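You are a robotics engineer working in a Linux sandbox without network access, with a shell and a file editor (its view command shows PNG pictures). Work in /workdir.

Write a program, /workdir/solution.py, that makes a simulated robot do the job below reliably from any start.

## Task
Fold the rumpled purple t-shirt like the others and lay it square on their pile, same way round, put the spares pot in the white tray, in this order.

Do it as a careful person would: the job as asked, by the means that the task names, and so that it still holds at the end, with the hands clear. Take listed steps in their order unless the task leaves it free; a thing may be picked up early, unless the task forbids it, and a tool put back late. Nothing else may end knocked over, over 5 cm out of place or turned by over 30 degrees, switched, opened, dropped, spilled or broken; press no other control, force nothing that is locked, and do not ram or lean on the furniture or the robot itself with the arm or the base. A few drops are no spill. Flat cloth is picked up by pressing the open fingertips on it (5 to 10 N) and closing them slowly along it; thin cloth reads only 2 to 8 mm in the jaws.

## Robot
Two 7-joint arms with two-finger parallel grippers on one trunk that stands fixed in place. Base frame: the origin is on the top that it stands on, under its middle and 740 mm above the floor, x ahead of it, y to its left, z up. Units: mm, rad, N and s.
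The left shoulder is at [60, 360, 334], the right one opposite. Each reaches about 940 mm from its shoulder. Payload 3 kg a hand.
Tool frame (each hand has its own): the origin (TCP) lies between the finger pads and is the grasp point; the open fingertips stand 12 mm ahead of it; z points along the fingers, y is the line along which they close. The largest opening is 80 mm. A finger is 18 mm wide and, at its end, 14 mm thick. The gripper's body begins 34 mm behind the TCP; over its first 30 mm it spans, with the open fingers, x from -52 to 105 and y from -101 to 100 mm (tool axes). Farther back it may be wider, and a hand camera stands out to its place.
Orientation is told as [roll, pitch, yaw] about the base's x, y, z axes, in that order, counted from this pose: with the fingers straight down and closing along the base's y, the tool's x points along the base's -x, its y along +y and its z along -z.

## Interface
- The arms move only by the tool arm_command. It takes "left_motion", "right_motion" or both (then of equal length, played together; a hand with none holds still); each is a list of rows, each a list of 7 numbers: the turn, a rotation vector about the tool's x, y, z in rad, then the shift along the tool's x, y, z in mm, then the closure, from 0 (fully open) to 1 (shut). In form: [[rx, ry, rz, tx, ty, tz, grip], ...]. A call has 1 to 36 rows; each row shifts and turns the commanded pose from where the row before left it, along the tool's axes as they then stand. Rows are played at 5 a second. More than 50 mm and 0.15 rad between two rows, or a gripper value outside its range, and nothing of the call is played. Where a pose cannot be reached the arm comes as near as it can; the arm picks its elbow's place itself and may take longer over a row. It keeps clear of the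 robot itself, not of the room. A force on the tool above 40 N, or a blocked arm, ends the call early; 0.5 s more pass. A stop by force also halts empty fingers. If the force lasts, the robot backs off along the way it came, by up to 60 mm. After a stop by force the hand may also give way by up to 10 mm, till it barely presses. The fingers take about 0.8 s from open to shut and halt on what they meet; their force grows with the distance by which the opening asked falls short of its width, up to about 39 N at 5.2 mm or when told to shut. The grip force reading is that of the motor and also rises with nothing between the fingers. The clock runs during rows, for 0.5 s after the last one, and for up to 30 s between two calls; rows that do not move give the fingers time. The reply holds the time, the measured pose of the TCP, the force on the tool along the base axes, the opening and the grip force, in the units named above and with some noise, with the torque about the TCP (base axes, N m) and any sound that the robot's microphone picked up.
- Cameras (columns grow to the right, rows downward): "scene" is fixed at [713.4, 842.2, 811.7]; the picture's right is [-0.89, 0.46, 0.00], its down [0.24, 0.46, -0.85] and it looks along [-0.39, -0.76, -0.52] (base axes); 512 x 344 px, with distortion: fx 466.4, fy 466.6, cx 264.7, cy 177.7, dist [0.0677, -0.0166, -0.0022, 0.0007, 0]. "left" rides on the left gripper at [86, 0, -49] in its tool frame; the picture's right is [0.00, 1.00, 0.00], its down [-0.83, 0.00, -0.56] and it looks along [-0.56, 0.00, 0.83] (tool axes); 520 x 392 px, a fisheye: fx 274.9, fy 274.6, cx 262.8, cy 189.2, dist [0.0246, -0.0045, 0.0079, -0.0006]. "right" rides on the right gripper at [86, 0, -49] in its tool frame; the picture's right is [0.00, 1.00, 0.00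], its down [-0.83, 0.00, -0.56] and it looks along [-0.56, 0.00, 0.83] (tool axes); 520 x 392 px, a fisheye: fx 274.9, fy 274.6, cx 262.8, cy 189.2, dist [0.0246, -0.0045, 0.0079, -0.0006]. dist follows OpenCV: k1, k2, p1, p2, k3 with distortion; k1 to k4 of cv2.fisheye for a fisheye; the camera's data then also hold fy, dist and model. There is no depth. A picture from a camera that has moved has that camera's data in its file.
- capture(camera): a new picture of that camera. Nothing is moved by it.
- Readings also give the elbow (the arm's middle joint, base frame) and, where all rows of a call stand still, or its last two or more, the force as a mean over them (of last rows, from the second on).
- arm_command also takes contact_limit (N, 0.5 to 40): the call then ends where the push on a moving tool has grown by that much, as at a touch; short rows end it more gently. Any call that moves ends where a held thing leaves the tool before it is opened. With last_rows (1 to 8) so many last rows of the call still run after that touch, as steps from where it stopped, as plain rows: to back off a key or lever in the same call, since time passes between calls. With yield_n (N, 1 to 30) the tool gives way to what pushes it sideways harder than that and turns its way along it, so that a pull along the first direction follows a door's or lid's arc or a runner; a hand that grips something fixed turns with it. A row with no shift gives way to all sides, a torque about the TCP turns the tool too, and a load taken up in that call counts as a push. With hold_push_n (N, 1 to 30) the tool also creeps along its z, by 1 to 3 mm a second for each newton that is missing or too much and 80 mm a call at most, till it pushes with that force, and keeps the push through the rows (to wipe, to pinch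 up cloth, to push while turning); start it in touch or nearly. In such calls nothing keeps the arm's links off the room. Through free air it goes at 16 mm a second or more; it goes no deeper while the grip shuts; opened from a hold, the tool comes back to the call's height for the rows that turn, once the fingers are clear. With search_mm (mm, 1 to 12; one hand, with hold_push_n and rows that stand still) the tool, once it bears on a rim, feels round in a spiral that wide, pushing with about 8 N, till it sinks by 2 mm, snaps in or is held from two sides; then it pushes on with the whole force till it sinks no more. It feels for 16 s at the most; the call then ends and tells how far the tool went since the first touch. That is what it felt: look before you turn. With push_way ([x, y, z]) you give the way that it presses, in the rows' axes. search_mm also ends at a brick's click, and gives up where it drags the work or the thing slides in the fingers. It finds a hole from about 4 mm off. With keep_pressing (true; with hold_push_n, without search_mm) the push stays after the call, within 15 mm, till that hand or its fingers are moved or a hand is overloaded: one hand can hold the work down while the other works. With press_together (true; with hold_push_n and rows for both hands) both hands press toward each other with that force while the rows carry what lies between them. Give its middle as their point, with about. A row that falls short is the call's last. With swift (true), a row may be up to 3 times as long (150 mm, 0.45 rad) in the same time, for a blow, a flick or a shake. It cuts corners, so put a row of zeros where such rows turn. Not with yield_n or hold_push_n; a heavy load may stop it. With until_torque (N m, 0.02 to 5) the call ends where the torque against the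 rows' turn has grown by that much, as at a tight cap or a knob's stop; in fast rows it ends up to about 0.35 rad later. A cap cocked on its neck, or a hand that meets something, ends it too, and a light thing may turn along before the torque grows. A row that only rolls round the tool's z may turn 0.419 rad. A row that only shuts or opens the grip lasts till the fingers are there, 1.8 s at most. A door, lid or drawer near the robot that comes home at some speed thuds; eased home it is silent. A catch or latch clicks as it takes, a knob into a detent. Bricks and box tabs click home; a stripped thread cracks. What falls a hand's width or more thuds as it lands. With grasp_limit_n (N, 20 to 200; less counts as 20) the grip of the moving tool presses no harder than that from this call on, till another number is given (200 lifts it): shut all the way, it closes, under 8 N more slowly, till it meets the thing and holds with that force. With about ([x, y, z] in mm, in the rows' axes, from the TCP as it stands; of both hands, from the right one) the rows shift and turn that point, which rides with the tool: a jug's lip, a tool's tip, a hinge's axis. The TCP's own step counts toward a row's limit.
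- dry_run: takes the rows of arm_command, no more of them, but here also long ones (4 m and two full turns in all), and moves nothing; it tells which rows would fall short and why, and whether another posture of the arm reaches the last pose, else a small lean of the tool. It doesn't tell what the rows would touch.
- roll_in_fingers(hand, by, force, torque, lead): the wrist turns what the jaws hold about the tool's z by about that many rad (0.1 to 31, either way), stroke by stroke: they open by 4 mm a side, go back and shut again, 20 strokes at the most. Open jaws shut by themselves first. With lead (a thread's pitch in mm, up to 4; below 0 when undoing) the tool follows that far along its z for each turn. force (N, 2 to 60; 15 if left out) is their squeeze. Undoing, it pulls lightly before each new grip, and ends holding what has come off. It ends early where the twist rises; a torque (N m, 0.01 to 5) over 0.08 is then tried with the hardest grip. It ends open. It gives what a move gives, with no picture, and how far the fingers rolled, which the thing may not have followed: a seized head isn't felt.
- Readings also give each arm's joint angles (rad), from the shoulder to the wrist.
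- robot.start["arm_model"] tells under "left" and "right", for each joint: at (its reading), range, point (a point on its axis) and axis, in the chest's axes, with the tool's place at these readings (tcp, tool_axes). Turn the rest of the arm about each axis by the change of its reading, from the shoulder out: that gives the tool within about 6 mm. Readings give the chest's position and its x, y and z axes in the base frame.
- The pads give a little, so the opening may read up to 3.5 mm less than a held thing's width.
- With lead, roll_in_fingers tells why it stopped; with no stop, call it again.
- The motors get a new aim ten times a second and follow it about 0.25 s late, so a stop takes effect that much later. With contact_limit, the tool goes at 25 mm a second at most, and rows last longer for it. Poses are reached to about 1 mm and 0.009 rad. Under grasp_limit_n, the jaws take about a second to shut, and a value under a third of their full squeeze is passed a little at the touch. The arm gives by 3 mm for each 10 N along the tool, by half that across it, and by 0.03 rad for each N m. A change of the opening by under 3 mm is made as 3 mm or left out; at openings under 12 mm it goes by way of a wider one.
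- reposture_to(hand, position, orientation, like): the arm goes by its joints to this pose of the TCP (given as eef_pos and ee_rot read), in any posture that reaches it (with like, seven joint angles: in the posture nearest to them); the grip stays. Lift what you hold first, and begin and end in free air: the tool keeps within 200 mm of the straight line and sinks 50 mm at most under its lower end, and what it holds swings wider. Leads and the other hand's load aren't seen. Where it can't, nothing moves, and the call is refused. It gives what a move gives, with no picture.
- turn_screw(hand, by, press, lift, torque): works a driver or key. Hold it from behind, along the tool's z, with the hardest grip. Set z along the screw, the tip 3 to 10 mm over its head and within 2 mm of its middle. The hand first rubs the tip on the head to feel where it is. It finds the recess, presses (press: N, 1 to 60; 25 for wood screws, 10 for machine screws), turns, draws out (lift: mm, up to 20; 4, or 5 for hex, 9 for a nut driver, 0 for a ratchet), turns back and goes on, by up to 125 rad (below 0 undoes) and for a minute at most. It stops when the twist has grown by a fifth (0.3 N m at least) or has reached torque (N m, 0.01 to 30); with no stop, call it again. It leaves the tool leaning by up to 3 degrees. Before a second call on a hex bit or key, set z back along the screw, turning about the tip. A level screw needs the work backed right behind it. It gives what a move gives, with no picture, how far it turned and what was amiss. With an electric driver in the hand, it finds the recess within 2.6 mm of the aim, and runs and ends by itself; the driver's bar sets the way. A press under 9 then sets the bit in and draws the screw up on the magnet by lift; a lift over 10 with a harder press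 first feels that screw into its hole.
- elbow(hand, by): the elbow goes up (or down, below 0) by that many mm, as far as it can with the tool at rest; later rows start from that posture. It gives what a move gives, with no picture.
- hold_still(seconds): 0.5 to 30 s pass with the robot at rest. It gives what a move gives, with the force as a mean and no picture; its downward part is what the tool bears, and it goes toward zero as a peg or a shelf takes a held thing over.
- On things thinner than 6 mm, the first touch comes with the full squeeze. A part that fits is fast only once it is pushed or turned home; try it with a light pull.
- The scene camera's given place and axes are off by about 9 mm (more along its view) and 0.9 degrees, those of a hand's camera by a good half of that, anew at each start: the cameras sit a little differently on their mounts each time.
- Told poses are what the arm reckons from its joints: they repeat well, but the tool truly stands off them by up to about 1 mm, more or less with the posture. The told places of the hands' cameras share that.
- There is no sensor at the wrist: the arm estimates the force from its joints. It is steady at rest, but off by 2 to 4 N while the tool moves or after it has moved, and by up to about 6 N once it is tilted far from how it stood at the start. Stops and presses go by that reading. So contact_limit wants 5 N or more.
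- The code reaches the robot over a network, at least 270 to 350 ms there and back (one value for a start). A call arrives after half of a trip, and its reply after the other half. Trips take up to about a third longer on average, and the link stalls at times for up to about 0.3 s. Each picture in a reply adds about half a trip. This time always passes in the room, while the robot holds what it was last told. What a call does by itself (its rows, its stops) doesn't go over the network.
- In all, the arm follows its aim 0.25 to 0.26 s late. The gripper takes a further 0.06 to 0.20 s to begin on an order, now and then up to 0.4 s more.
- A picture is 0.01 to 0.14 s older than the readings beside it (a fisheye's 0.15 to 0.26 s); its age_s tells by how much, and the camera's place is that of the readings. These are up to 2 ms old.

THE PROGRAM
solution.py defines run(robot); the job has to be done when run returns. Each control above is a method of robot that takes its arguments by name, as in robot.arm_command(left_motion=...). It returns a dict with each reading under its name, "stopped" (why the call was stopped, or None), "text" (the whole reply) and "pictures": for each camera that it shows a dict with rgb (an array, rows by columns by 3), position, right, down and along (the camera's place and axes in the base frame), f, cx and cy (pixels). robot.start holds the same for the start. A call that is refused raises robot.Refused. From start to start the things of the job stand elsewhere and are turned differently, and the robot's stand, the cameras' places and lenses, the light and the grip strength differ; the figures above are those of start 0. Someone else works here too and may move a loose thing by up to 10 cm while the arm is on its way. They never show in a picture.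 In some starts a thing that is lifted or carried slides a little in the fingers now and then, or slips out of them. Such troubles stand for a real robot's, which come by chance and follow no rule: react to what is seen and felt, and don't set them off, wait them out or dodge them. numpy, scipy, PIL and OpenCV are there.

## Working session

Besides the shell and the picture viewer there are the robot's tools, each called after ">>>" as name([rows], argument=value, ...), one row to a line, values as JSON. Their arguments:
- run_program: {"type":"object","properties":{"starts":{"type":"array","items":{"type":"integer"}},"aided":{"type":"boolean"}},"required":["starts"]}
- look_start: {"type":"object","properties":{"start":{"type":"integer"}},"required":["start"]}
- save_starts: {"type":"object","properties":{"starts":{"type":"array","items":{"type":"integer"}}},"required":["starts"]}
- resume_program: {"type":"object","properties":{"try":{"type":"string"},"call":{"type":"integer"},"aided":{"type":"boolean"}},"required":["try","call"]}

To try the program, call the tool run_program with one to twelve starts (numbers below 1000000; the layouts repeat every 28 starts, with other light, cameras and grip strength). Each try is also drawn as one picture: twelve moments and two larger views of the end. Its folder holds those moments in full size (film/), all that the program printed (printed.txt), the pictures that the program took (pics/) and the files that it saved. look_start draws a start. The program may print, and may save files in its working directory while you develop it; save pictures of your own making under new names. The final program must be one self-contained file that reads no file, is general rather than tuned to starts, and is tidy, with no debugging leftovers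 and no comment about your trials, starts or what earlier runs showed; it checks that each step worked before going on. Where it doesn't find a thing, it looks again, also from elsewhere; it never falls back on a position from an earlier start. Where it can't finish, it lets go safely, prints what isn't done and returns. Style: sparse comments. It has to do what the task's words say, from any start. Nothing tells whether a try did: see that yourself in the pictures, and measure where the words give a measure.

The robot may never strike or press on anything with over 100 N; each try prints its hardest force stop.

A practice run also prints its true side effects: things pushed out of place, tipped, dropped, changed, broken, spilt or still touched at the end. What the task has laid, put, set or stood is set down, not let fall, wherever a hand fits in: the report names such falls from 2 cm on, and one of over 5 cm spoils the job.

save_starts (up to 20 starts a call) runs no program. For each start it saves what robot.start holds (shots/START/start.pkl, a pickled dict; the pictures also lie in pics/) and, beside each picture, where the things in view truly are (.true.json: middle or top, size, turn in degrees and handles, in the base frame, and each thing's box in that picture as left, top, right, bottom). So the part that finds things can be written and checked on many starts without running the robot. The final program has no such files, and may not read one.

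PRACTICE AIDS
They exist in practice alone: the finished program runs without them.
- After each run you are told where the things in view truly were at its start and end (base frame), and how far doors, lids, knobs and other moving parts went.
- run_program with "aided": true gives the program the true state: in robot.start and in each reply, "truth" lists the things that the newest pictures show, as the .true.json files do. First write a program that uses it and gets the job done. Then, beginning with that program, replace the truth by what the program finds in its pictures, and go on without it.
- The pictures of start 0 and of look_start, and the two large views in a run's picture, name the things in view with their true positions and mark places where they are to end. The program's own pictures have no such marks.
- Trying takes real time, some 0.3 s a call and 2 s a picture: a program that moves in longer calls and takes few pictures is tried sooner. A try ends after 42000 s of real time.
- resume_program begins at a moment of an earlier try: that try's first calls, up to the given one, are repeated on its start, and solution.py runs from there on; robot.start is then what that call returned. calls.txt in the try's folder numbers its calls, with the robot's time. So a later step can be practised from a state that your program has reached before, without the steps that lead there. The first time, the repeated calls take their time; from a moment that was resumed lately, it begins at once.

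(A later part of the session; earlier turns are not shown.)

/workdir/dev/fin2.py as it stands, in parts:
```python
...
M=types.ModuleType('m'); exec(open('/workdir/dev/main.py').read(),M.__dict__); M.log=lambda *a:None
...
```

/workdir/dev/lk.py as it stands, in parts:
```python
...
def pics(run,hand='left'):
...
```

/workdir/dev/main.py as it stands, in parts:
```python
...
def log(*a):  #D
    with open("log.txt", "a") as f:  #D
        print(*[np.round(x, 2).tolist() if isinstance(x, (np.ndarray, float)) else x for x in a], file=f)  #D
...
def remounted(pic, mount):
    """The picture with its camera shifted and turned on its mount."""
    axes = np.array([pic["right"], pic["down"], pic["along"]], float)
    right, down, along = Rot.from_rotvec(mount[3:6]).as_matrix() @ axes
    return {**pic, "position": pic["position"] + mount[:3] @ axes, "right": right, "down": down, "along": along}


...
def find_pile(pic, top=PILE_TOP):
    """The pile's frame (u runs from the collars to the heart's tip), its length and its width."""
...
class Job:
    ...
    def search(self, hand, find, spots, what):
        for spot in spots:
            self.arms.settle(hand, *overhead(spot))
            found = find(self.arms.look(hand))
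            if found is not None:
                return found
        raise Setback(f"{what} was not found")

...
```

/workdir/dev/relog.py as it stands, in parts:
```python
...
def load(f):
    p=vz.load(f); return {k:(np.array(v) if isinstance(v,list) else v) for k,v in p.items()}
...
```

View /workdir/runs/097_start218/film.png

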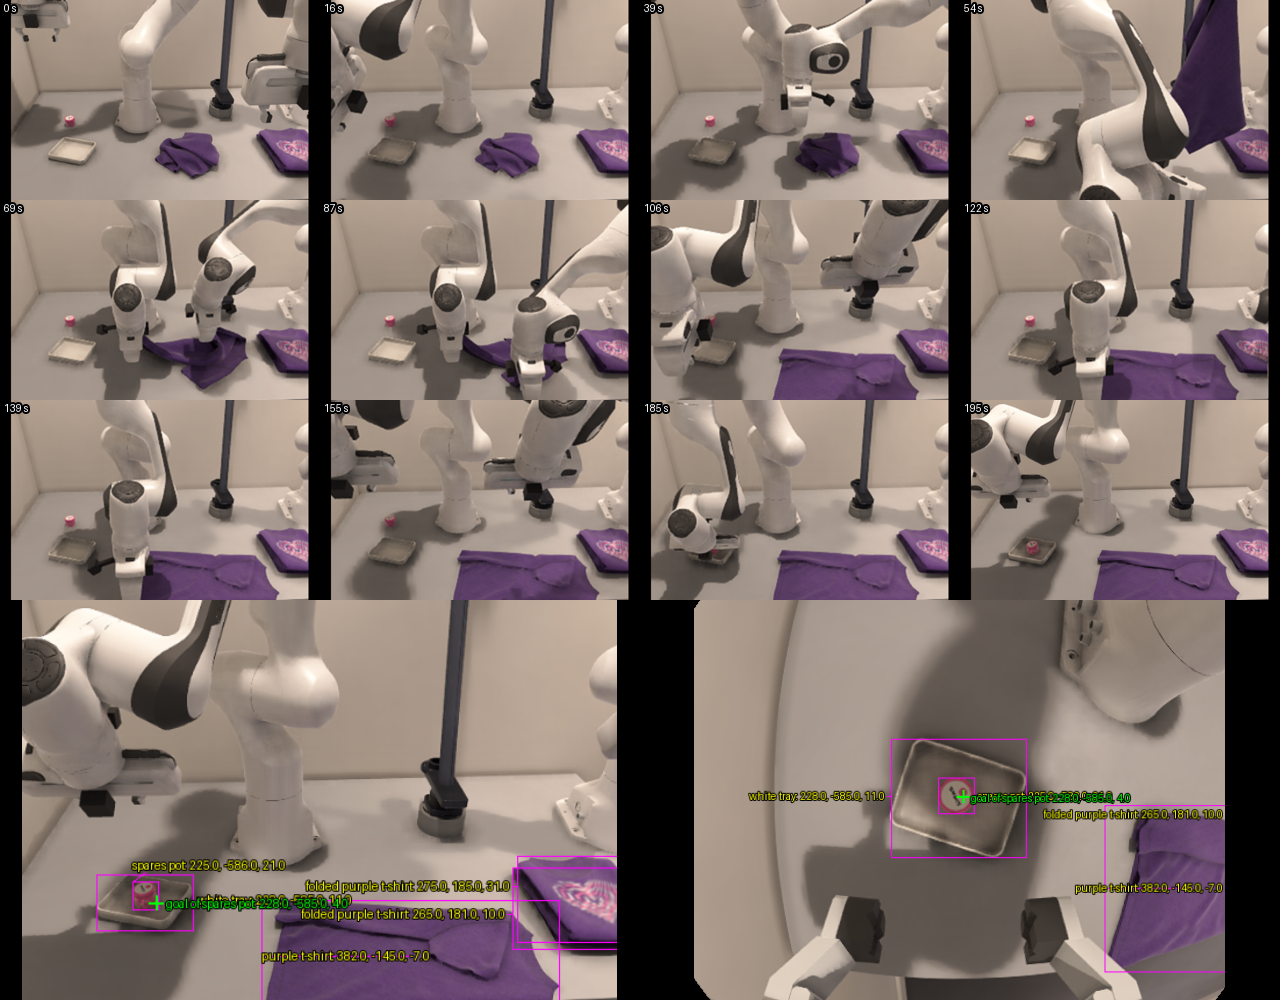

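View /workdir/runs/097_start221/film.png

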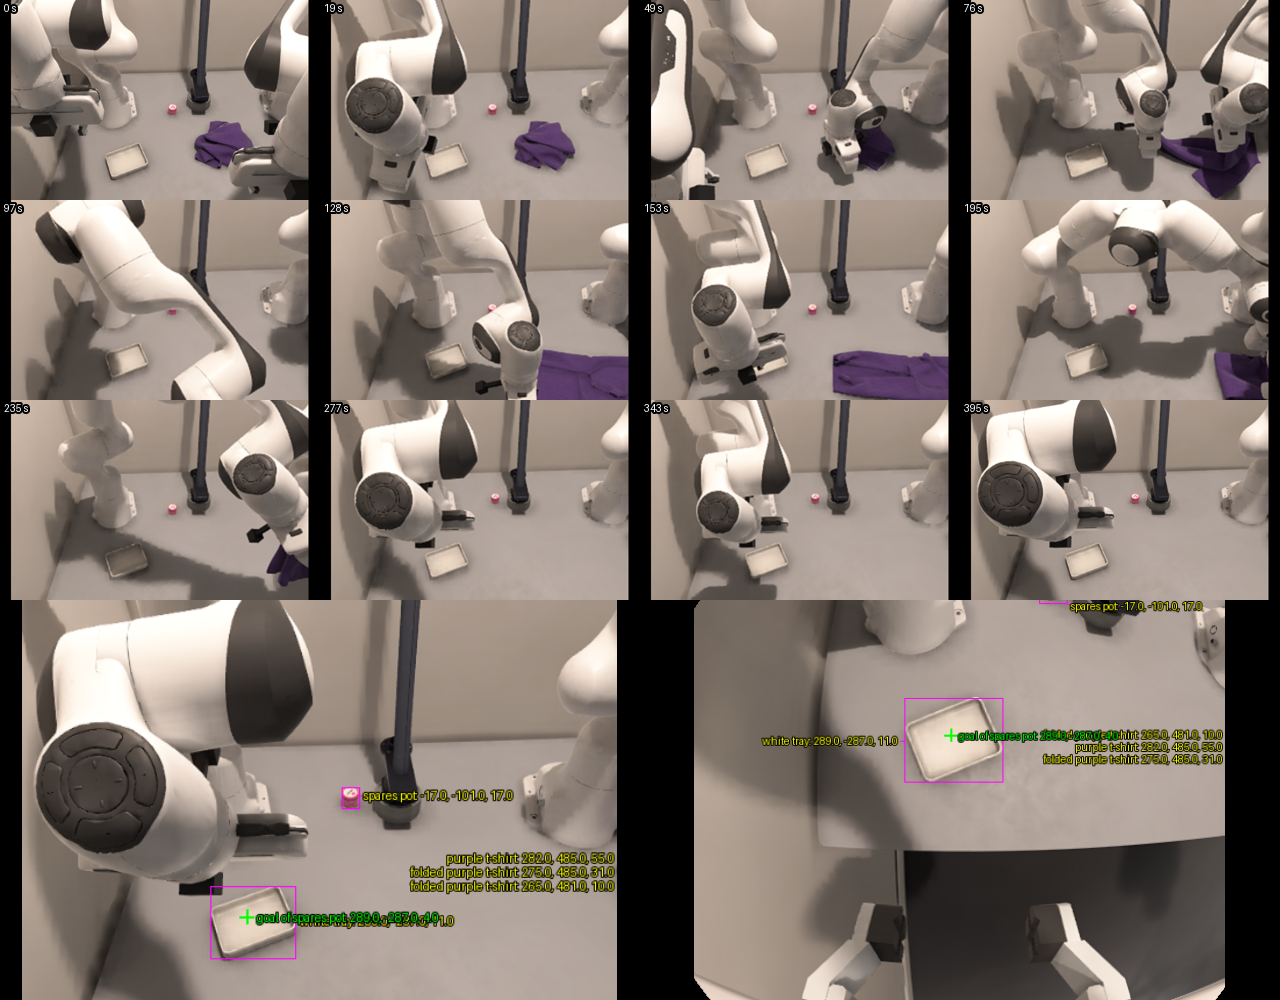

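```bash
cd /workdir; python3 dev/fin2.py 097; cut -c1-220 runs/097_start218/calls.txt | sed -n 1,100p
```

```text
215 size 226 x 186  off [-5.  6.] turn -0.3 heart -0
216 size 226 x 185  off [-4.  4.] turn -0.7 heart 5
217 size 221 x 185  off [-4.  0.] turn -1.7 heart -7
218 size 211 x 196  off [  2. -17.] turn -0.7 heart -1
219 size 227 x 191  off [-6.  4.] turn 0.4 heart 3
220 size 231 x 192  off [-4.  0.] turn 0.5 heart 2
1 4.1 s arm_command
2 4.4 s capture
3 4.8 s capture
4 10.6 s arm_command
5 10.9 s capture
6 11.3 s capture
7 14.9 s arm_command
8 15.2 s capture
9 15.7 s capture
10 18.8 s arm_command
11 19.1 s capture
12 19.5 s capture
13 24.6 s reposture_to
14 24.9 s capture
15 29.9 s reposture_to
16 31.3 s arm_command
17 34.3 s reposture_to
18 34.6 s capture
19 39.2 s arm_command
20 39.5 s capture
21 41.1 s arm_command
22 45.8 s arm_command
23 50.0 s arm_command
24 53.5 s arm_command
25 53.8 s capture
26 56.4 s arm_command
27 56.7 s capture
28 61.0 s arm_command
29 65.0 s arm_command
30 68.8 s arm_command
31 70.8 s arm_command
32 74.2 s arm_command
33 74.5 s capture
34 78.4 s arm_command
35 86.9 s arm_command
36 92.7 s arm_command
37 95.9 s arm_command
38 98.7 s arm_command
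39 100.3 s arm_command
40 101.5 s arm_command
41 103.3 s reposture_to
42 106.5 s reposture_to
43 107.7 s arm_command
44 108.0 s capture
45 111.0 s arm_command
46 113.5 s arm_command
47 113.8 s capture
48 116.1 s arm_command
49 116.4 s capture
50 117.9 s arm_command
51 118.2 s capture
52 122.4 s arm_command
53 130.7 s arm_command
54 131.9 s arm_command
55 133.6 s arm_command
56 137.4 s reposture_to
57 138.8 s arm_command
58 141.6 s reposture_to
59 145.2 s reposture_to
60 146.6 s arm_command
61 148.9 s reposture_to
62 149.2 s capture
63 151.5 s arm_command
64 155.0 s reposture_to
65 156.4 s arm_command
66 159.0 s reposture_to
67 160.2 s reposture_to
68 160.5 s capture
69 162.6 s reposture_to
70 162.9 s capture
71 164.9 s reposture_to
72 165.2 s capture
73 166.6 s dry_run
74 168.3 s reposture_to
75 169.8 s arm_command
76 170.1 s capture
77 171.6 s arm_command
78 171.9 s capture
79 175.0 s arm_command
80 178.0 s arm_command
81 181.6 s arm_command
82 181.9 s capture
83 184.8 s arm_command
84 186.4 s arm_command
85 188.6 s arm_command
86 190.3 s reposture_to
87 190.6 s capture
88 192.6 s reposture_to
89 192.9 s capture
90 194.9 s reposture_to
91 195.2 s captureTraceback (most recent call last):
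  File "/workdir/dev/fin2.py", line 17, in <module>
    cv2.imwrite('/tmp/m.png',vz.tile([one(d) for d in sorted(glob.glob('/workdir/runs/%s_start*'%sys.argv[1]))],4))
                                      ~~~^^^
  File "/workdir/dev/fin2.py", line 10, in one
    before=M.find_pile(M.remounted(pics[-1],m)); py=185 if before[0].origin[1]<300 else 485
                                                           ~~~~~~^^^
TypeError: 'NoneType' object is not subscriptable
```

```bash
cd /workdir; cat dev/build.sh; echo ----; cat dev/sub.py; echo ----; cat dev/mktail.py; echo ----; cat dev/fin2.py; echo ---; cat dev/relog.py; echo ---; cat dev/rep.sh; echo; ls dev | tail -30; diff dev/main.py solution.py | head -50
```

```text
#!/bin/bash
# build.sh [tail.py] : development build; build.sh final : without the #D lines
cd /workdir/dev
if [ "$1" = final ]; then grep -v '#D$' main.py > ../solution.py; else cat main.py $1 > ../solution.py; fi
python3 -m py_compile ../solution.py && rm -rf ../__pycache__; wc -l ../solution.py
----
"""sub.py run_start 'code' [old=>new ...] : solution.py = main.py with substitutions, plus a tail."""
import sys,subprocess
subprocess.run(['python3','mktail.py',sys.argv[1],sys.argv[2]]); s=open('main.py').read()
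for a in sys.argv[3:]:
    o,n=a.split('=>'); assert s.count(o)>=1,o; s=s.replace(o,n)
compile(s,'s','exec'); open('../solution.py','w').write(s+open('tail.py').read())
----
"""mktail.py run_start 'code' : a tail that rebuilds the Job from a try's log and runs code."""
import sys,re
t=open('/workdir/runs/%s/log.txt'%sys.argv[1]).read()
g=re.search(r"survey edge (\S+) pile (\[.*?\]) (\[.*?\]) side (\S+) end (\S+) pot .* mount (.*)",t).groups()
heart=re.findall(r"   pile (\[.*?\])",t)[0]; ax=re.search(r"strip (\[.*?\]) (\S+) hem \S+ \S+ top (\S+)",t)
open('/workdir/dev/tail.py','w').write(f'''

def run(robot):
    job = Job(robot); arms = job.arms
    job.edge, job.pile, job.side, job.end, job.heart = {g[0]}, Frame({g[1]}, {g[2]}), {g[3]}, {g[4]}, np.array({heart})
    arms.mount = {{h: np.array(m) for h, m in {g[5]}.items()}}
    {"job.axis = heading(%s); job.collar = Frame(%s, job.axis).at(%s, 0)"%(ax[2],ax[1],ax[3]) if ax else "pass"}
    for h in HANDS:
        w = arms.width(h); arms.aim[h] = (*arms.aim[h][:2], SHUT if w < 12 else 1 - w / 80)
    log("survey edge", job.edge, "pile", job.pile.origin, job.pile.U, "side", job.side, "end", job.end, "pot", None, "mount", {g[5]})
    def peek(*cams):
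        for c in cams:
            r = robot.capture(camera=c)
        log("   PEEK", [(t.get("own_corners"), t.get("neck"), t.get("corners"), t.get("top_z")) for t in r.get("truth") or [] if t["name"] == "purple t-shirt"])
    job.peek = peek
    try:
{chr(10).join("        "+l for l in sys.argv[2].split(chr(10)))}
    except Exception:
        import traceback
        log(traceback.format_exc()[-900:])
''')
----
"""fin2.py run : finished pile of each try from above, calibrated, without a log."""
import sys,glob,types,numpy as np,cv2
sys.path.insert(0,'/workdir/dev'); import vz
M=types.ModuleType('m'); exec(open('/workdir/dev/main.py').read(),M.__dict__); M.log=lambda *a:None
def load(f):
    p=vz.load(f); return {k:(np.array(v) if isinstance(v,list) else v) for k,v in p.items()}
def one(d):
    n=d.split('start')[1]; F=sorted(glob.glob(d+'/pics/*_left.png'))[1:]
    pics=[load(f) for f in F[:4]]; m=M.calibrate(pics)
    before=M.find_pile(M.remounted(pics[-1],m)); py=185 if before[0].origin[1]<300 else 485
    p=M.remounted(load(F[-1]),m)
    im=vz.ortho(p,55,125,425,py-140,py+140,1.0,grid=False); im=np.clip((im/255.)**0.7*255,0,255).astype(np.uint8)
    cv2.rectangle(im,(140-94,275-114-125),(140+94,275+114-125),(0,255,0),1); cv2.putText(im,n,(5,20),0,0.7,(0,0,255),2)
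    a=M.find_pile(p,59); h=M.find_print(p,59)
    print(n,a and 'size %.0f x %.0f  off %s turn %.1f heart %.0f'%(a[1],a[2],(a[0].origin-before[0].origin).round(),M.bearing(a[0].U)-M.bearing(before[0].U),a[0].of(h.mean(0))[1]),flush=True)
    return cv2.resize(im,None,fx=1.5,fy=1.5)
cv2.imwrite('/tmp/m.png',vz.tile([one(d) for d in sorted(glob.glob('/workdir/runs/%s_start*'%sys.argv[1]))],4))
---
"""relog.py run_start : rebuilds the survey and strip lines of a log from a try's pictures."""
import sys,glob,types,os,numpy as np
sys.path.insert(0,'/workdir/dev'); import vz
M=types.ModuleType('m'); exec(open('/workdir/dev/main.py').read(),M.__dict__)
d='/workdir/runs/'+sys.argv[1]; os.chdir(d)
def load(f):
    p=vz.load(f); return {k:(np.array(v) if isinstance(v,list) else v) for k,v in p.items()}
F={h:sorted(glob.glob(d+'/pics/*_%s.png'%h))[1:] for h in M.HANDS}
class A:
    mount={h:np.zeros(6) for h in M.HANDS}
    def go(s,*a,**k): pass
    settle=pinch=go
    def holds(s,h): return True
    def place(s,h): return np.zeros(3)
    def look(s,h): return M.remounted(load(F[h].pop(0)),s.mount[h])
j=M.Job.__new__(M.Job); j.arms=A(); j.pile=j.heart=None
j.survey(); F['left']=[d+'/pics/%s_left.png'%sys.argv[2]]; j.fold_in_half(); print(open('log.txt').read())
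---
#!/bin/bash
# rep.sh run : one line a try
cd /workdir/runs; python3 - "$@" <<'Q'
import glob,re,sys
for d in sorted([x for a in sys.argv[1:] for x in glob.glob(a+'_start*')],key=lambda d:int(d.split('start')[1])):
    t=open(d+'/log.txt').read(); g=lambda p:(re.findall(p,t) or ['-'])[-1]; r=lambda x:x if x=='-' or x=='None' else '%.0f'%float(x)
    sp=re.search(r"\nstrip.* hem (\S+) \S+ top (\S+) sides (.*)",t); w=sp and [b-a for a,b in eval(sp[3])]
    s=t[t.index('\npacket'):] if '\npacket' in t else ''; L=re.findall(r"  ([lr]) n=\d+ t=\S+ \[.*?\] off \[.*?\] w (\S+)",s); L=[x[1] for x in L if float(x[1])<20][2:4]
    ev=[e[:60] for e in re.findall(r"(EMPTY.*|MISSED|SETBACK.*|RESULT FAILED.*|would meet the other arm; short by \S+|the force on the tool passed|blocked.*|the \w+ \w+ leant on.*)",t)]
    print(d.split('start')[1],'edge',g(r"survey edge (\S+)"),'nv',g(r"near v (.*)").replace(' ',''),'fold',r(g(r"far fold \S+ (\S+)")),'len',sp and round(float(sp[2])-float(sp[1])),str(w).replace(' ',''),'grip',*L,'rise',r(g(r"rise (\S+)")),'size',r(g(r"final \[.*?\] \[.*?\] (\S+)")),r(g(r"final \[.*?\] \[.*?\] \S+ (\S+)")),'heart',r(g(r"final.* heart (\S+)")),*ev)
Q

relog.py
rep.sh
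sc.py
show.sh
solution_088.py
solution_089.py
solution_094.py
spread.py
st3.py
sub.py
sv.py
t1.py
t2.py
t3.py
t4.py
t5.py
t6.py
t7.py
tail.py
tail_dry.py
tail_dry2.py
tail_pot.py
tail_rim.py
tail_walk.py
top.py
topf.py
var.sh
var2.sh
vis.py
vz.py
41,45d40
< def log(*a):  #D
<     with open("log.txt", "a") as f:  #D
<         print(*[np.round(x, 2).tolist() if isinstance(x, (np.ndarray, float)) else x for x in a], file=f)  #D
< #D
< #D
273d267
<     log("   cuff", best)  #D
306d299
<                 log("   skew", float(skew(heart @ along)), float(skew(heart @ across)))  #D
373d365
<     log("   tray", float(best), tray and tray.origin)  #D
457d448
<         log("   calibrate", x[:3], np.degrees(x[3:6]), x[6:], float(np.abs(residuals(x, with_pot)).max()), ["".join("-+"[m is not None] for m in k) for k in marks])  #D
486d476
<         log("   look", hand, [(t.get("own_corners"), t.get("neck"), t.get("corners"), t.get("top_z")) for t in reply.get("truth") or [] if t["name"] == "purple t-shirt"])  #D
521d510
<                 log(f"  {hand[0]} n={len(part)} t={self.reply['clock']}", actual[0], "off", actual[0] - goal[0], "w", self.width(hand), "F", self.reply[hand + "_force"], "q", np.round(self.reply[hand + "_joint angles"], 1))  #D
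524,525d512
<             if ended or "leant" in self.reply["text"] or "would" in self.reply["text"]:  #D
<                 log("   TEXT", ended, [l for l in self.reply["text"].split("\n") if "joints allow" not in l and not l.startswith(("left_", "right_", "chest", "clock"))])  #D
565,567d551
<         log(f"  {hand[0]} settle t={self.reply['clock']}", self.reply[hand + "_eef_pos"], "q", np.round(self.reply[hand + "_joint angles"], 1), "dev", float(np.abs(like - self.reply[hand + "_joint angles"]).max()), self.reply["stopped"])  #D
<         if "leant" in self.reply["text"]:  #D
<             log("   TEXT", re.findall(".*leant.*", self.reply["text"]))  #D
591d574
<             log("   EMPTY", empty)  #D
657d639
<         log("survey edge", self.edge, "pile", self.pile.origin, self.pile.U, "side", self.side, "end", self.end, "pot", pot, "mount", {h: m.tolist() for h, m in arms.mount.items()})  #D
662d643
<             log("   pile", heart, pile and (pile[0].origin.round(1), round(pile[1]), round(pile[2])))  #D
679d659
<         log("cuff", corner, inward, cuff and cuff[0][0], outline is not None and farthest(outline, -inward))  #D
697d676
<             log("lowest", corner, doubt)  #D
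741d719
<         log("sleeve", corner, inward)  #D
771d748
<         log("shirt neck", neck, "hem", hem, "diag", norm(neck - hem), "axis", bearing(shirt.U), "near v", [round(v[np.abs(u - k) < 10].min()) for k in range(-390, 0, 60) if (np.abs(u - k) < 10).any()])  #D
781d757
<         log("DRAW OUT", float(by))  #D
803d778
<             log("tip", tip, seen, float(doubt), [(o + d * (tip[0] - o[0]) / d[0]).round().tolist() for o, d in lines])  #D
841d815
<         log("far fold", float(hem_fold), float(fold), "release", float(u), float(v))  #D
872d845
<         log("strip", strip.origin, bearing(strip.U), "hem", hem, u.min(), "top", top, "sides", [(round(v[np.abs(u - k) < 10].min()), round(v[np.abs(u - k) < 10].max())) for k in np.arange(hem + 20, top - 20, 60)])  #D
882d854
<         log("hem grips", across, start)  #D
911d882
```

```bash
cd /workdir; cut -c1-220 runs/097_start221/calls.txt | sed -n 85,175p | awk '{printf "%s | ", $0} END {print ""}'; ls runs/097_start221 runs/097_start221/pics | head -120; cat runs/097_start218/printed.txt
```

```text
85 234.6 s capture | 86 237.8 s arm_command | 87 240.6 s arm_command | 88 243.7 s arm_command | 89 246.8 s reposture_to | 90 248.0 s arm_command | 91 250.8 s reposture_to | 92 252.1 s arm_command | 93 252.4 s capture | 94 254.1 s reposture_to | 95 254.4 s capture | 96 256.6 s reposture_to | 97 257.0 s capture | 98 258.9 s reposture_to | 99 259.3 s capture | 100 260.7 s dry_run | 101 263.0 s reposture_to | 102 264.6 s arm_command | 103 264.9 s capture | 104 266.4 s arm_command | 105 266.8 s capture | 106 268.5 s arm_command | 107 270.8 s arm_command | 108 273.0 s reposture_to | 109 274.5 s arm_command | 110 274.9 s capture | 111 277.0 s reposture_to | 112 277.3 s capture | 113 279.9 s reposture_to | 114 280.4 s capture |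 115 283.0 s reposture_to | 116 283.4 s capture | 117 284.9 s dry_run | 118 285.3 s dry_run | 119 285.6 s dry_run | 120 286.0 s dry_run | 121 286.5 s dry_run | 122 286.9 s dry_run | 123 287.3 s dry_run | 124 287.8 s dry_run | 125 288.3 s dry_run | 126 288.7 s dry_run | 127 289.1 s dry_run | 128 289.5 s dry_run | 129 289.8 s dry_run | 130 290.2 s dry_run | 131 290.6 s dry_run | 132 291.0 s dry_run | 133 291.4 s dry_run | 134 291.8 s dry_run | 135 292.2 s dry_run | 136 292.6 s dry_run | 137 293.1 s dry_run | 138 293.5 s dry_run | 139 293.9 s dry_run | 140 294.3 s dry_run | 141 296.3 s arm_command | 142 299.4 s arm_command | 143 300.9 s reposture_to | 144 302.2 s arm_command | 145 302.6 s capture | 146 304.7 s reposture_to | 147 305.0 s capture | 148 307.0 s reposture_to | 149 307.4 s capture | 150 310.0 s reposture_to | 151 310.4 s capture | 152 311.9 s dry_run | 153 312.3 s dry_run | 154 312.6 s dry_run | 155 313.0 s dry_run | 156 313.4 s dry_run | 157 313.7 s dry_run | 158 314.1 s dry_run | 159 314.5 s dry_run | 160 314.9 s dry_run | 161 315.2 s dry_run | 162 315.7 s dry_run | 163 316.0 s dry_run | 164 316.4 s dry_run | 165 316.9 s dry_run | 166 317.3 s dry_run | 167 317.6 s dry_run | 168 318.0 s dry_run | 169 318.4 s dry_run | 170 318.7 s dry_run | 171 319.1 s dry_run | 172 319.5 s dry_run | 173 319.8 s dry_run | 174 320.2 s dry_run | 175 320.5 s dry_run | 
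runs/097_start221:
calls.txt
film
film.png
pics
printed.txt
solution.py

runs/097_start221/pics:
000_left.json
000_left.png
000_right.json
000_right.png
000_scene.json
000_scene.png
002_left.json
002_left.png
003_right.json
003_right.png
006_left.json
006_left.png
009_left.json
009_left.png
010_right.json
010_right.png
012_left.json
012_left.png
013_right.json
013_right.png
016_left.json
016_left.png
017_right.json
017_right.png
020_left.json
020_left.png
025_left.json
025_left.png
028_left.json
028_left.png
035_right.json
035_right.png
037_right.json
037_right.png
046_left.json
046_left.png
061_left.json
061_left.png
065_left.json
065_left.png
067_left.json
067_left.png
069_left.json
069_left.png
082_left.json
082_left.png
099_left.json
099_left.png
101_left.json
101_left.png
103_left.json
103_left.png
111_left.json
111_left.png
121_left.json
121_left.png
123_right.json
123_right.png
125_right.json
125_right.png
127_right.json
127_right.png
132_right.json
132_right.png
134_right.json
134_right.png
139_right.json
139_right.png
142_right.json
142_right.png
144_right.json
144_right.png
146_right.json
146_right.png
177_right.json
177_right.png
179_right.json
179_right.png
181_right.json
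181_right.png
184_right.json
184_right.png
215_right.json
215_right.png
217_right.json
217_right.png
219_right.json
219_right.png
221_right.json
221_right.png
252_right.json
252_right.png
254_right.json
254_right.png
256_right.json
256_right.png
259_right.json
259_right.png
289_right.json
289_right.png
292_right.json
292_right.png
294_right.json
294_right.png
296_right.json
296_right.png
Starting the shirt afresh, because a move ended early (out of reach).
Not done: folding the shirt on to the pile, because a pose is out of reach (it found no way there; nothing moved).
```

```bash
cd /workdir/dev; sed -e "s/j.survey(); F\['left'\].*/j.survey(); print(open('log.txt').read())/" relog.py > relog2.py; for s in 218 221; do rm -f ../runs/097_start$s/log.txt; python3 relog2.py 097_start$s | cut -c1-300; done; sed -n 822,850p main.py; python3 sub.py 097_start218 'job.fold_far_side()'
```

```text
   calibrate [-2.37, 1.95, -0.22] [0.08, 0.13, -0.1] [58.42, -634.22, 293.91, 181.92, 39.32, 473.8] 1.11 ['-++', '++-', '-++', '-++']
   calibrate [3.59, -1.08, 1.89] [0.11, -0.61, -0.08] [52.27, -632.44, 292.62, 185.53, 41.0, 472.15] 1.52 ['+++', '+--', '+-+', '+-+']
   skew 0.35 0.02
   pile [293.72, 181.66] (array([278.7, 182.5]), 220, 183)
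   tray 0.64 [224.0, -590.0]
survey edge 472.0 pile [278.7, 182.51] [1.0, 0.02] side 85.51 end 70.51 pot [54.58, -631.65] mount {'left': [-2.370257577868334, 1.9494730144067434, -0.2224804023047177, 0.0013422944820795188, 0.0023295630935990927, -0.0017350978710232415], 'right': [3.5890309072447986, -1.0846538610235728, 1.887432

   calibrate [2.08, 0.16, -1.34] [0.18, -0.38, -0.03] [51.27, -112.55, 293.5, 481.42, 40.85, 469.87] 1.63 ['+-+', '++-', '+-+', '-++']
   calibrate [-2.24, -4.57, -0.89] [-0.04, 0.2, 0.1] [50.96, -115.63, 294.84, 463.4, 41.0, 470.95] 1.14 ['+-+', '+--', '+++', '+-+']
   skew 0.4 0.01
   pile [292.72, 481.06] (array([278.1, 482.5]), 220, 181)
   tray 0.8 [294.0, -288.0]
survey edge 471.0 pile [278.08, 482.46] [1.0, 0.03] side 385.46 end 370.46 pot [49.23, -115.4] mount {'left': [2.082130457210686, 0.16110986281577003, -1.336554768373399, 0.003197510585109524, -0.006550311600847427, -0.000496628651580533], 'right': [-2.2419857143185435, -4.568139218297394, -0.893871

        flat = shirt.at(*SLEEVE_TIP)
        tip = np.array([self.edge + 9, flat[1], self.edge + 3 - flat[0]])
        corner = hem + 11 * shirt.U - 5 * shirt.V
        corner[0] = min(corner[0], self.edge - 2)
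        arms.go({"left": ([tip[0] + 121, tip[1] + 85, 200], tool(40, 20), 0.0),
                 "right": ([*corner, 90], tool(90), 0.62)})
        grip = self.take_tip(tip)
        try:
            arms.pinch({"right": corner}, unit(shirt.U - shirt.V))
        except Missed:
            raise Setback("the hem's corner was missed") from None
        corner = arms.place("right")[:2]
        goal = shirt.at(-399, 2 * hem_fold + 35 - shirt.of(corner)[1])

        def arc(angle, aside, higher=0):
            down, out = (-grip[2] - 12) * heading(angle)
            return np.array([self.edge + 3 + out, grip[1] + aside, higher - down])
        u, v = shirt.of(np.array([self.edge + 4 - grip[2], grip[1]]))
        v, last = 2 * fold + 25 - v, [-0.31, -0.85, -0.42]
        log("far fold", float(hem_fold), float(fold), "release", float(u), float(v))  #D

        def hem_at(share, z, pitch=0):
            return within_reach("right", np.array([*(corner + share * (goal - corner)), z]), 90, pitch, 60)
        arms.go({"left": (arc(10, 0),), "right": hem_at(0, 21)},
                {"left": (arc(40, 0), pointing([-0.6, -0.8, 0], spin=25))},
                {"left": (arc(85, 0), pointing([-0.5, -0.85, -0.1], spin=65))},
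                {"left": (arc(130, 3), pointing([-0.3, -0.9, -0.3], spin=110)), "right": hem_at(0.05, 27)},
                {"left": (arc(170, 14, 10), pointing(last, spin=155)), "right": hem_at(0.23, 38)},
                {"left": (shirt.at(u, 98, 124), pointing(last, spin=180)), "right": hem_at(0.47, 46)},
```

>>> resume_program(try="097_start218", call=41)

```text
start 218: the program ran to its end; ended at 130 s after 13 calls; force stops 0; side effects: order tee is still touched; picture: runs/098_start218/film.png
truly, at the start (base frame, mm): purple t-shirt middle [266.0, -175.0, 22.0], its own corners (two of the hem, then the upper outer ends) [[321.0, -166.0, 3.0], [261.0, -179.0, 2.0], [251.0, -106.0, 1.0], [277.0, -297.0, 2.0]], the middle of its top edge [212.0, -196.0, 2.0], 22% lying open; spares pot middle [54.0, -631.0, 17.0], turned 17.0 degrees; order tray top [228.0, -585.0, 4.0], turned 71.0 degrees; white tray middle [228.0, -585.0, 11.0], turned 71.0 degrees
truly, at the end (base frame, mm): purple t-shirt middle [381.0, -144.0, -6.0], its own corners (two of the hem, then the upper outer ends) [[470.0, -380.0, 4.0], [297.0, -362.0, 10.0], [422.0, -30.0, 11.0], [495.0, -75.0, -139.0]], the middle of its top edge [389.0, 50.0, 2.0], 61% lying open; spares pot middle [54.0, -631.0, 17.0], turned 17.0 degrees; order tray top [228.0, -585.0, 4.0], turned 71.0 degrees; white tray middle [228.0, -585.0, 11.0], turned 71.0 degrees; folded purple t-shirt middle [265.0, 181.0, 10.0], turned 89.0 degrees; folded purple t-shirt middle [275.0, 185.0, 31.0], turned 91.0 degrees
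```

```bash
cd /workdir; cut -c1-600 runs/098_start218/log.txt
```

```text
survey edge 472.0 pile [278.7, 182.51] [1.0, 0.02] side 85.51 end 70.51 pot None mount {'left': [-2.370257577868334, 1.9494730144067434, -0.2224804023047177, 0.0013422944820795188, 0.0023295630935990927, -0.0017350978710232415], 'right': [3.5890309072447986, -1.0846538610235728, 1.8874321549585724, 0.001882558988697546, -0.010625010994102329, -0.0013213264458243204]}
  l settle t=106.5 [404.7, -152.4, 340.8] q [0.8, 0.5, 0.0, 1.4, 0.4, 1.7, 0.8] dev 0.02 None
  l n=1 t=107.7 [404.8, -152.5, 341.0] off [-0.1, -0.01, -0.29] w 48.2 F [-0.1, -0.8, -2.9] q [0.8, 0.5, 0.0, 1.4, 0.4, 1.7, 0.8]
   look left []
shirt neck [392.97, 61.53] hem [475.0, -380.0] diag 449.09 axis 81.71 near v [-95, -98, -97, -92, -89, -97, -100]
  l n=7 t=111.0 [602.2, 32.8, 200.1] off [0.2, 0.02, 0.1] w 80.0 F [-0.5, -0.4, -2.7] q [0.7, 0.6, -0.2, 1.5, 0.3, 1.3, 1.1]
  r n=7 t=111.0 [469.2, -367.8, 89.5] off [-0.8, 0.59, -0.5] w 30.4 F [0.1, -1.3, -0.3] q [-0.4, 0.1, 0.4, 2.7, -0.2, 0.3, -1.5]
  l n=8 t=113.6 [602.1, 8.2, -18.6] off [0.1, 0.42, 0.33] w 80.0 F [-1.1, -0.3, -1.7] q [0.2, 1.2, 0.1, 1.3, 1.0, 1.4, 0.7]
   look left []
  l n=3 t=115.5 [572.4, -41.5, -137.5] off [1.4, 0.72, 1.43] w 80.0 F [0.1, 0.4, 0.8] q [0.2, 1.5, 0.2, 1.2, 1.2, 1.2, 0.5]
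   look left []
  l n=2 t=117.1 [533.0, -23.5, -130.8] off [0.0, 0.72, 1.13] w 80.0 F [-1.6, -3.3, -0.4] q [0.2, 1.5, 0.2, 1.2, 1.1, 1.4, 0.5]
   look left []
tip [481.0, -52.22, -143.93] [479.0, -68.6, -147.18] 2.04 [[481.0, -70.0, -145.0], [481.0, -66.0, -144.0], [481.0, -66.0, -145.0]]
  l n=6 t=121.0 [476.4, -84.3, -134.4] off [-0.48, 0.43, 0.78] w 2.6 F [0.0, -1.2, -0.6] q [0.4, 1.7, 0.0, 0.8, 1.3, 1.7, 0.6]
  r n=10 t=129.1 [470.0, -368.3, 14.6] off [0.0, 0.09, 2.3] w 3.2 F [0.5, -1.2, 7.7] q [-0.3, 0.4, 0.1, 2.6, -0.5, 0.1, -1.2]
far fold 55.76 77.0 release -111.19 -57.71
  l n=35 t=130.1 [481.1, -83.8, -130.8] off [161.26, -43.62, -212.8] w 2.6 F [-0.1, -2.6, -1.3] q [0.4, 1.7, 0.0, 0.8, 1.3, 1.7, 0.6]
  r n=35 t=130.1 [468.8, -368.0, 19.7] off [125.09, -33.5, -6.3] w 2.8 F [0.7, -1.9, 0.1] q [-0.3, 0.4, 0.2, 2.6, -0.4, 0.2, -1.3]
   TEXT out of reach ['left hand out of reach, approached as far as the arm can: row 1 (row 1: joint 2 at its end (1 is at the shoulder); short by 18.0 mm and 0.0 rad)']
Traceback (most recent call last):
  File "solution.py", line 1153, in run
    job.fold_far_side()
    ~~~~~~~~~~~~~~~~~^^
  File "solution.py", line 845, in fold_far_side
    arms.go({"left": (arc(10, 0),), "right": hem_at(0, 21)},
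    ~~~~~~~^^^^^^^^^^^^^^^^^^^^^^^^^^^^^^^^^^^^^^^^^^^^^^^^^
  File "solution.py", line 536, in go
    raise Blocked(f"a move ended early ({ended})")
<run_path>.Blocked: a move ended early (out of reach)
```

```bash
cd /workdir/runs; python3 - <<'Q'
import glob,re
rows=[]
for d in sorted(glob.glob('0[6-9]*_start*')):
    try: t=open(d+'/log.txt').read()
    except: continue
    m=re.search(r"\ntip (\[.*?\]) (\[.*?\]).*\n  l n=\d+ t=\S+ (\[.*?\]) off.* q (\[.*?\])",t)
    s=re.search(r"shirt neck (\[.*?\]) hem (\[.*?\]) diag (\S+) axis (\S+)",t); e=re.search(r"survey edge (\S+) .* end (\S+)",t)
    if m and s: rows.append((eval(m[4])[1],d,m[3],m[4],s[1],s[4],e[1],e[2]))
rows.sort(reverse=True)
print(len(rows))
for r in rows[:25]: print(*r[1:])
import collections; print(collections.Counter(r[0] for r in rows))
Q
cd ../dev; cat kin.py | head -60; python3 - <<'Q'
import pickle,glob
s=pickle.load(open(glob.glob('/workdir/shots/*/start.pkl')[0],'rb')); print(s['arm_model']['left']['range'])
Q
```

```text
105
098_start218 [476.4, -84.3, -134.4] [0.4, 1.7, 0.0, 0.8, 1.3, 1.7, 0.6] [392.97, 61.53] 81.71 472.0 70.51
094_start210 [475.4, -80.6, -132.2] [0.3, 1.7, 0.3, 0.8, 1.0, 1.6, 0.6] [380.94, 60.14] 82.15 473.0 71.21
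087_start175 [473.0, -82.2, -124.7] [0.3, 1.7, 0.3, 0.9, 1.0, 1.6, 0.6] [378.02, 59.28] 80.89 471.0 72.57
084_start154 [478.3, -58.1, -124.8] [0.3, 1.7, 0.2, 1.0, 1.0, 1.7, 0.6] [362.85, 61.08] 86.61 467.0 70.5
084_start147 [475.6, -75.3, -133.1] [0.3, 1.7, 0.3, 0.9, 1.0, 1.6, 0.6] [379.88, 58.93] 83.48 470.0 71.04
084_start144 [475.8, -72.6, -134.9] [0.3, 1.7, 0.3, 0.9, 1.0, 1.7, 0.6] [389.91, 63.57] 82.77 474.0 73.02
073_start164 [474.3, -61.9, -129.2] [0.3, 1.7, 0.2, 0.9, 1.0, 1.6, 0.6] [382.86, 71.34] 84.12 472.0 72.62
073_start159 [477.8, -72.0, -125.8] [0.3, 1.7, 0.3, 0.9, 1.0, 1.6, 0.6] [381.91, 68.5] 82.85 472.0 72.48
072_start136 [478.5, -95.5, -123.1] [0.3, 1.7, 0.3, 0.8, 1.0, 1.6, 0.6] [377.04, 53.51] 80.64 469.0 70.16
070_start126 [478.9, -71.9, -128.1] [0.3, 1.7, 0.2, 0.9, 1.0, 1.7, 0.6] [377.92, 61.83] 82.49 470.0 71.58
069_start119 [476.8, -71.2, -128.0] [0.3, 1.7, 0.3, 0.9, 1.0, 1.6, 0.6] [377.86, 61.33] 84.14 472.0 70.62
068_start98 [479.3, -59.4, -130.6] [0.3, 1.7, 0.2, 0.9, 1.0, 1.7, 0.6] [385.85, 69.91] 84.6 474.0 72.53
068_start106 [481.8, -81.6, -127.0] [0.3, 1.7, 0.3, 0.8, 1.0, 1.7, 0.6] [377.98, 58.76] 81.47 472.0 70.96
068_start103 [481.3, -85.0, -129.3] [0.4, 1.7, 0.1, 0.8, 1.2, 1.7, 0.6] [383.03, 58.33] 80.83 473.0 72.5
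087_start172 [477.7, -72.3, -109.3] [0.3, 1.6, 0.3, 1.0, 1.0, 1.6, 0.6] [355.88, 62.78] 83.64 469.0 69.92
081_start162 [478.7, -66.9, -112.9] [0.3, 1.6, 0.3, 1.0, 1.0, 1.6, 0.6] [365.92, 63.83] 82.49 469.0 71.5
073_start162 [476.1, -78.5, -116.7] [0.3, 1.6, 0.2, 1.0, 1.0, 1.6, 0.6] [365.92, 63.83] 82.49 469.0 71.5
072_start134 [478.1, -50.3, -118.5] [0.3, 1.6, 0.2, 1.0, 1.0, 1.7, 0.6] [361.85, 72.12] 86.57 473.0 72.09
072_start131 [477.0, -68.6, -122.7] [0.3, 1.6, 0.3, 1.0, 1.0, 1.6, 0.6] [371.86, 65.23] 84.25 471.0 71.51
069_start116 [475.6, -71.0, -111.5] [0.3, 1.6, 0.2, 1.0, 1.0, 1.6, 0.6] [351.85, 59.45] 85.1 466.0 71.09
069_start108 [478.7, -57.1, -116.0] [0.3, 1.6, 0.2, 1.0, 1.0, 1.6, 0.6] [361.86, 68.84] 86.87 468.0 71.38
094_start225 [473.9, 233.3, -133.7] [-0.2, 1.5, 0.1, 1.3, 0.6, 1.8, 0.3] [375.85, 366.01] 85.59 469.0 370.23
094_start214 [477.9, 238.3, -118.5] [-0.2, 1.5, 0.1, 1.3, 0.6, 1.8, 0.3] [360.85, 365.78] 85.85 468.0 369.44
094_start212 [476.6, 240.7, -121.7] [-0.2, 1.5, 0.1, 1.3, 0.6, 1.8, 0.3] [377.85, 369.9] 84.61 470.0 373.0
094_start211 [477.1, 227.2, -131.9] [-0.1, 1.5, 0.1, 1.2, 0.7, 1.8, 0.3] [387.93, 366.95] 82.36 472.0 371.17
Counter({1.5: 77, 1.7: 14, 1.6: 7, 1.4: 7})
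import pickle,numpy as np
from scipy.spatial.transform import Rotation as Rot
from scipy.optimize import least_squares
exec(open('/workdir/dev/lib0.py').read())
S=pickle.load(open('/workdir/shots/0/start.pkl','rb'))
M=S['arm_model']; CH=np.array(S['chest position'])
def rot(a,t):
    K=np.array([[0,-a[2],a[1]],[a[2],0,-a[0]],[-a[1],a[0],0]]); return np.eye(3)+np.sin(t)*K+(1-np.cos(t))*K@K
def fk(h,q):
    m=M[h]; R=np.eye(3); t=CH.copy(); pts=[];ax=[]
    for i in range(7):
        a=np.array(m['axis'][i]);a=a/np.linalg.norm(a);p=np.array(m['point'][i])
        pts.append(R@p+t);ax.append(R@a)
        Ri=rot(a,q[i]-m['at'][i]); t=t+R@(p-Ri@p); R=R@Ri
    return R@np.array(m['tcp'])+t, R@np.array(m['tool_axes']).T, np.array(pts),np.array(ax)
def ik(h,p,Q,q0=None,it=80):
    q=np.array(M[h]['at'] if q0 is None else q0,float); rg=np.array(M[h]['range'])
    for _ in range(it):
        a,R,pts,ax=fk(h,q)
        e=np.r_[(p-a)/300,Rot.from_matrix(Q@R.T).as_rotvec()]
        if np.abs(e).max()<1e-3: break
        J=np.vstack([np.cross(ax,a-pts).T/300,ax.T])
        w=np.ones(7)
        for k in range(3):
            Jw=J*w; dq=w*(Jw.T@np.linalg.solve(Jw@Jw.T+1e-3*np.eye(6),e))
            dq*=min(1,0.2/np.abs(dq).max())
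            bad=((q+dq<rg[:,0]+.02)|(q+dq>rg[:,1]-.02))&(w>0)
            if not bad.any(): break
            w[bad]=0
        q=np.clip(q+dq,rg[:,0]+.02,rg[:,1]-.02)
    a,R,pts,ax=fk(h,q)
    return q,np.linalg.norm(a-p),np.linalg.norm(Rot.from_matrix(Q@R.T).as_rotvec())
def walk(h,poses,q=None,verbose=True):
    q=np.array(M[h]['at']) if q is None else q
    for p,Q in poses:
        a,R,_,_=fk(h,q); w=Rot.from_matrix(R.T@Q).as_rotvec(); p=np.array(p,float); worst=0
        for s in np.linspace(0,1,16)[1:]:
            q,e,er=ik(h,a+(p-a)*s,R@Rot.from_rotvec(w*s).as_matrix(),q,20); worst=max(worst,e,er*100)
        pts=fk(h,q)[2]
        if verbose: print(h,p.round(),Q[:,2].round(1),'err %.0f worst %.0f'%(e,worst),q.round(2),'upper',pts[2].round(),'wrist',pts[5].round())
    return q
[[-2.86234, 2.86234], [-1.72788, 1.72788], [-2.86234, 2.86234], [0.10472, 3.03687], [-2.86234, 2.86234], [-0.57596, 3.12414], [-3.64774, 2.07694]]
```

```bash
cd /workdir; python3 - <<'Q'
s=open('dev/fin2.py').read()
s=s.replace("before=M.find_pile(M.remounted(pics[-1],m)); py","before=next(b for b in (M.find_pile(M.remounted(q,m)) for q in [load(F[4])]+pics[::-1]) if b); py")
open('dev/fin2.py','w').write(s)
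Q
python3 dev/fin2.py 097
```

```text
215 size 226 x 186  off [-5.  7.] turn 0.4 heart -0
216 size 226 x 185  off [-4.  4.] turn -0.6 heart 5
217 size 221 x 185  off [-4. -0.] turn -1.8 heart -7
218 size 211 x 196  off [  2. -17.] turn -0.8 heart -1
219 size 227 x 191  off [-7.  4.] turn 0.4 heart 3
220 size 231 x 192  off [-4.  1.] turn 1.5 heart 2
221 size 228 x 187  off [-9.  2.] turn 0.9 heart 2
222 size 222 x 185  off [-4. -0.] turn -3.8 heart -7
223 size 226 x 181  off [-4.  4.] turn -1.2 heart 1
224 size 225 x 195  off [-5. -2.] turn -1.2 heart -0
226 size 221 x 183  off [-3. -0.] turn 1.5 heart -11
227 size 224 x 183  off [-4.  5.] turn 2.2 heart 1
```

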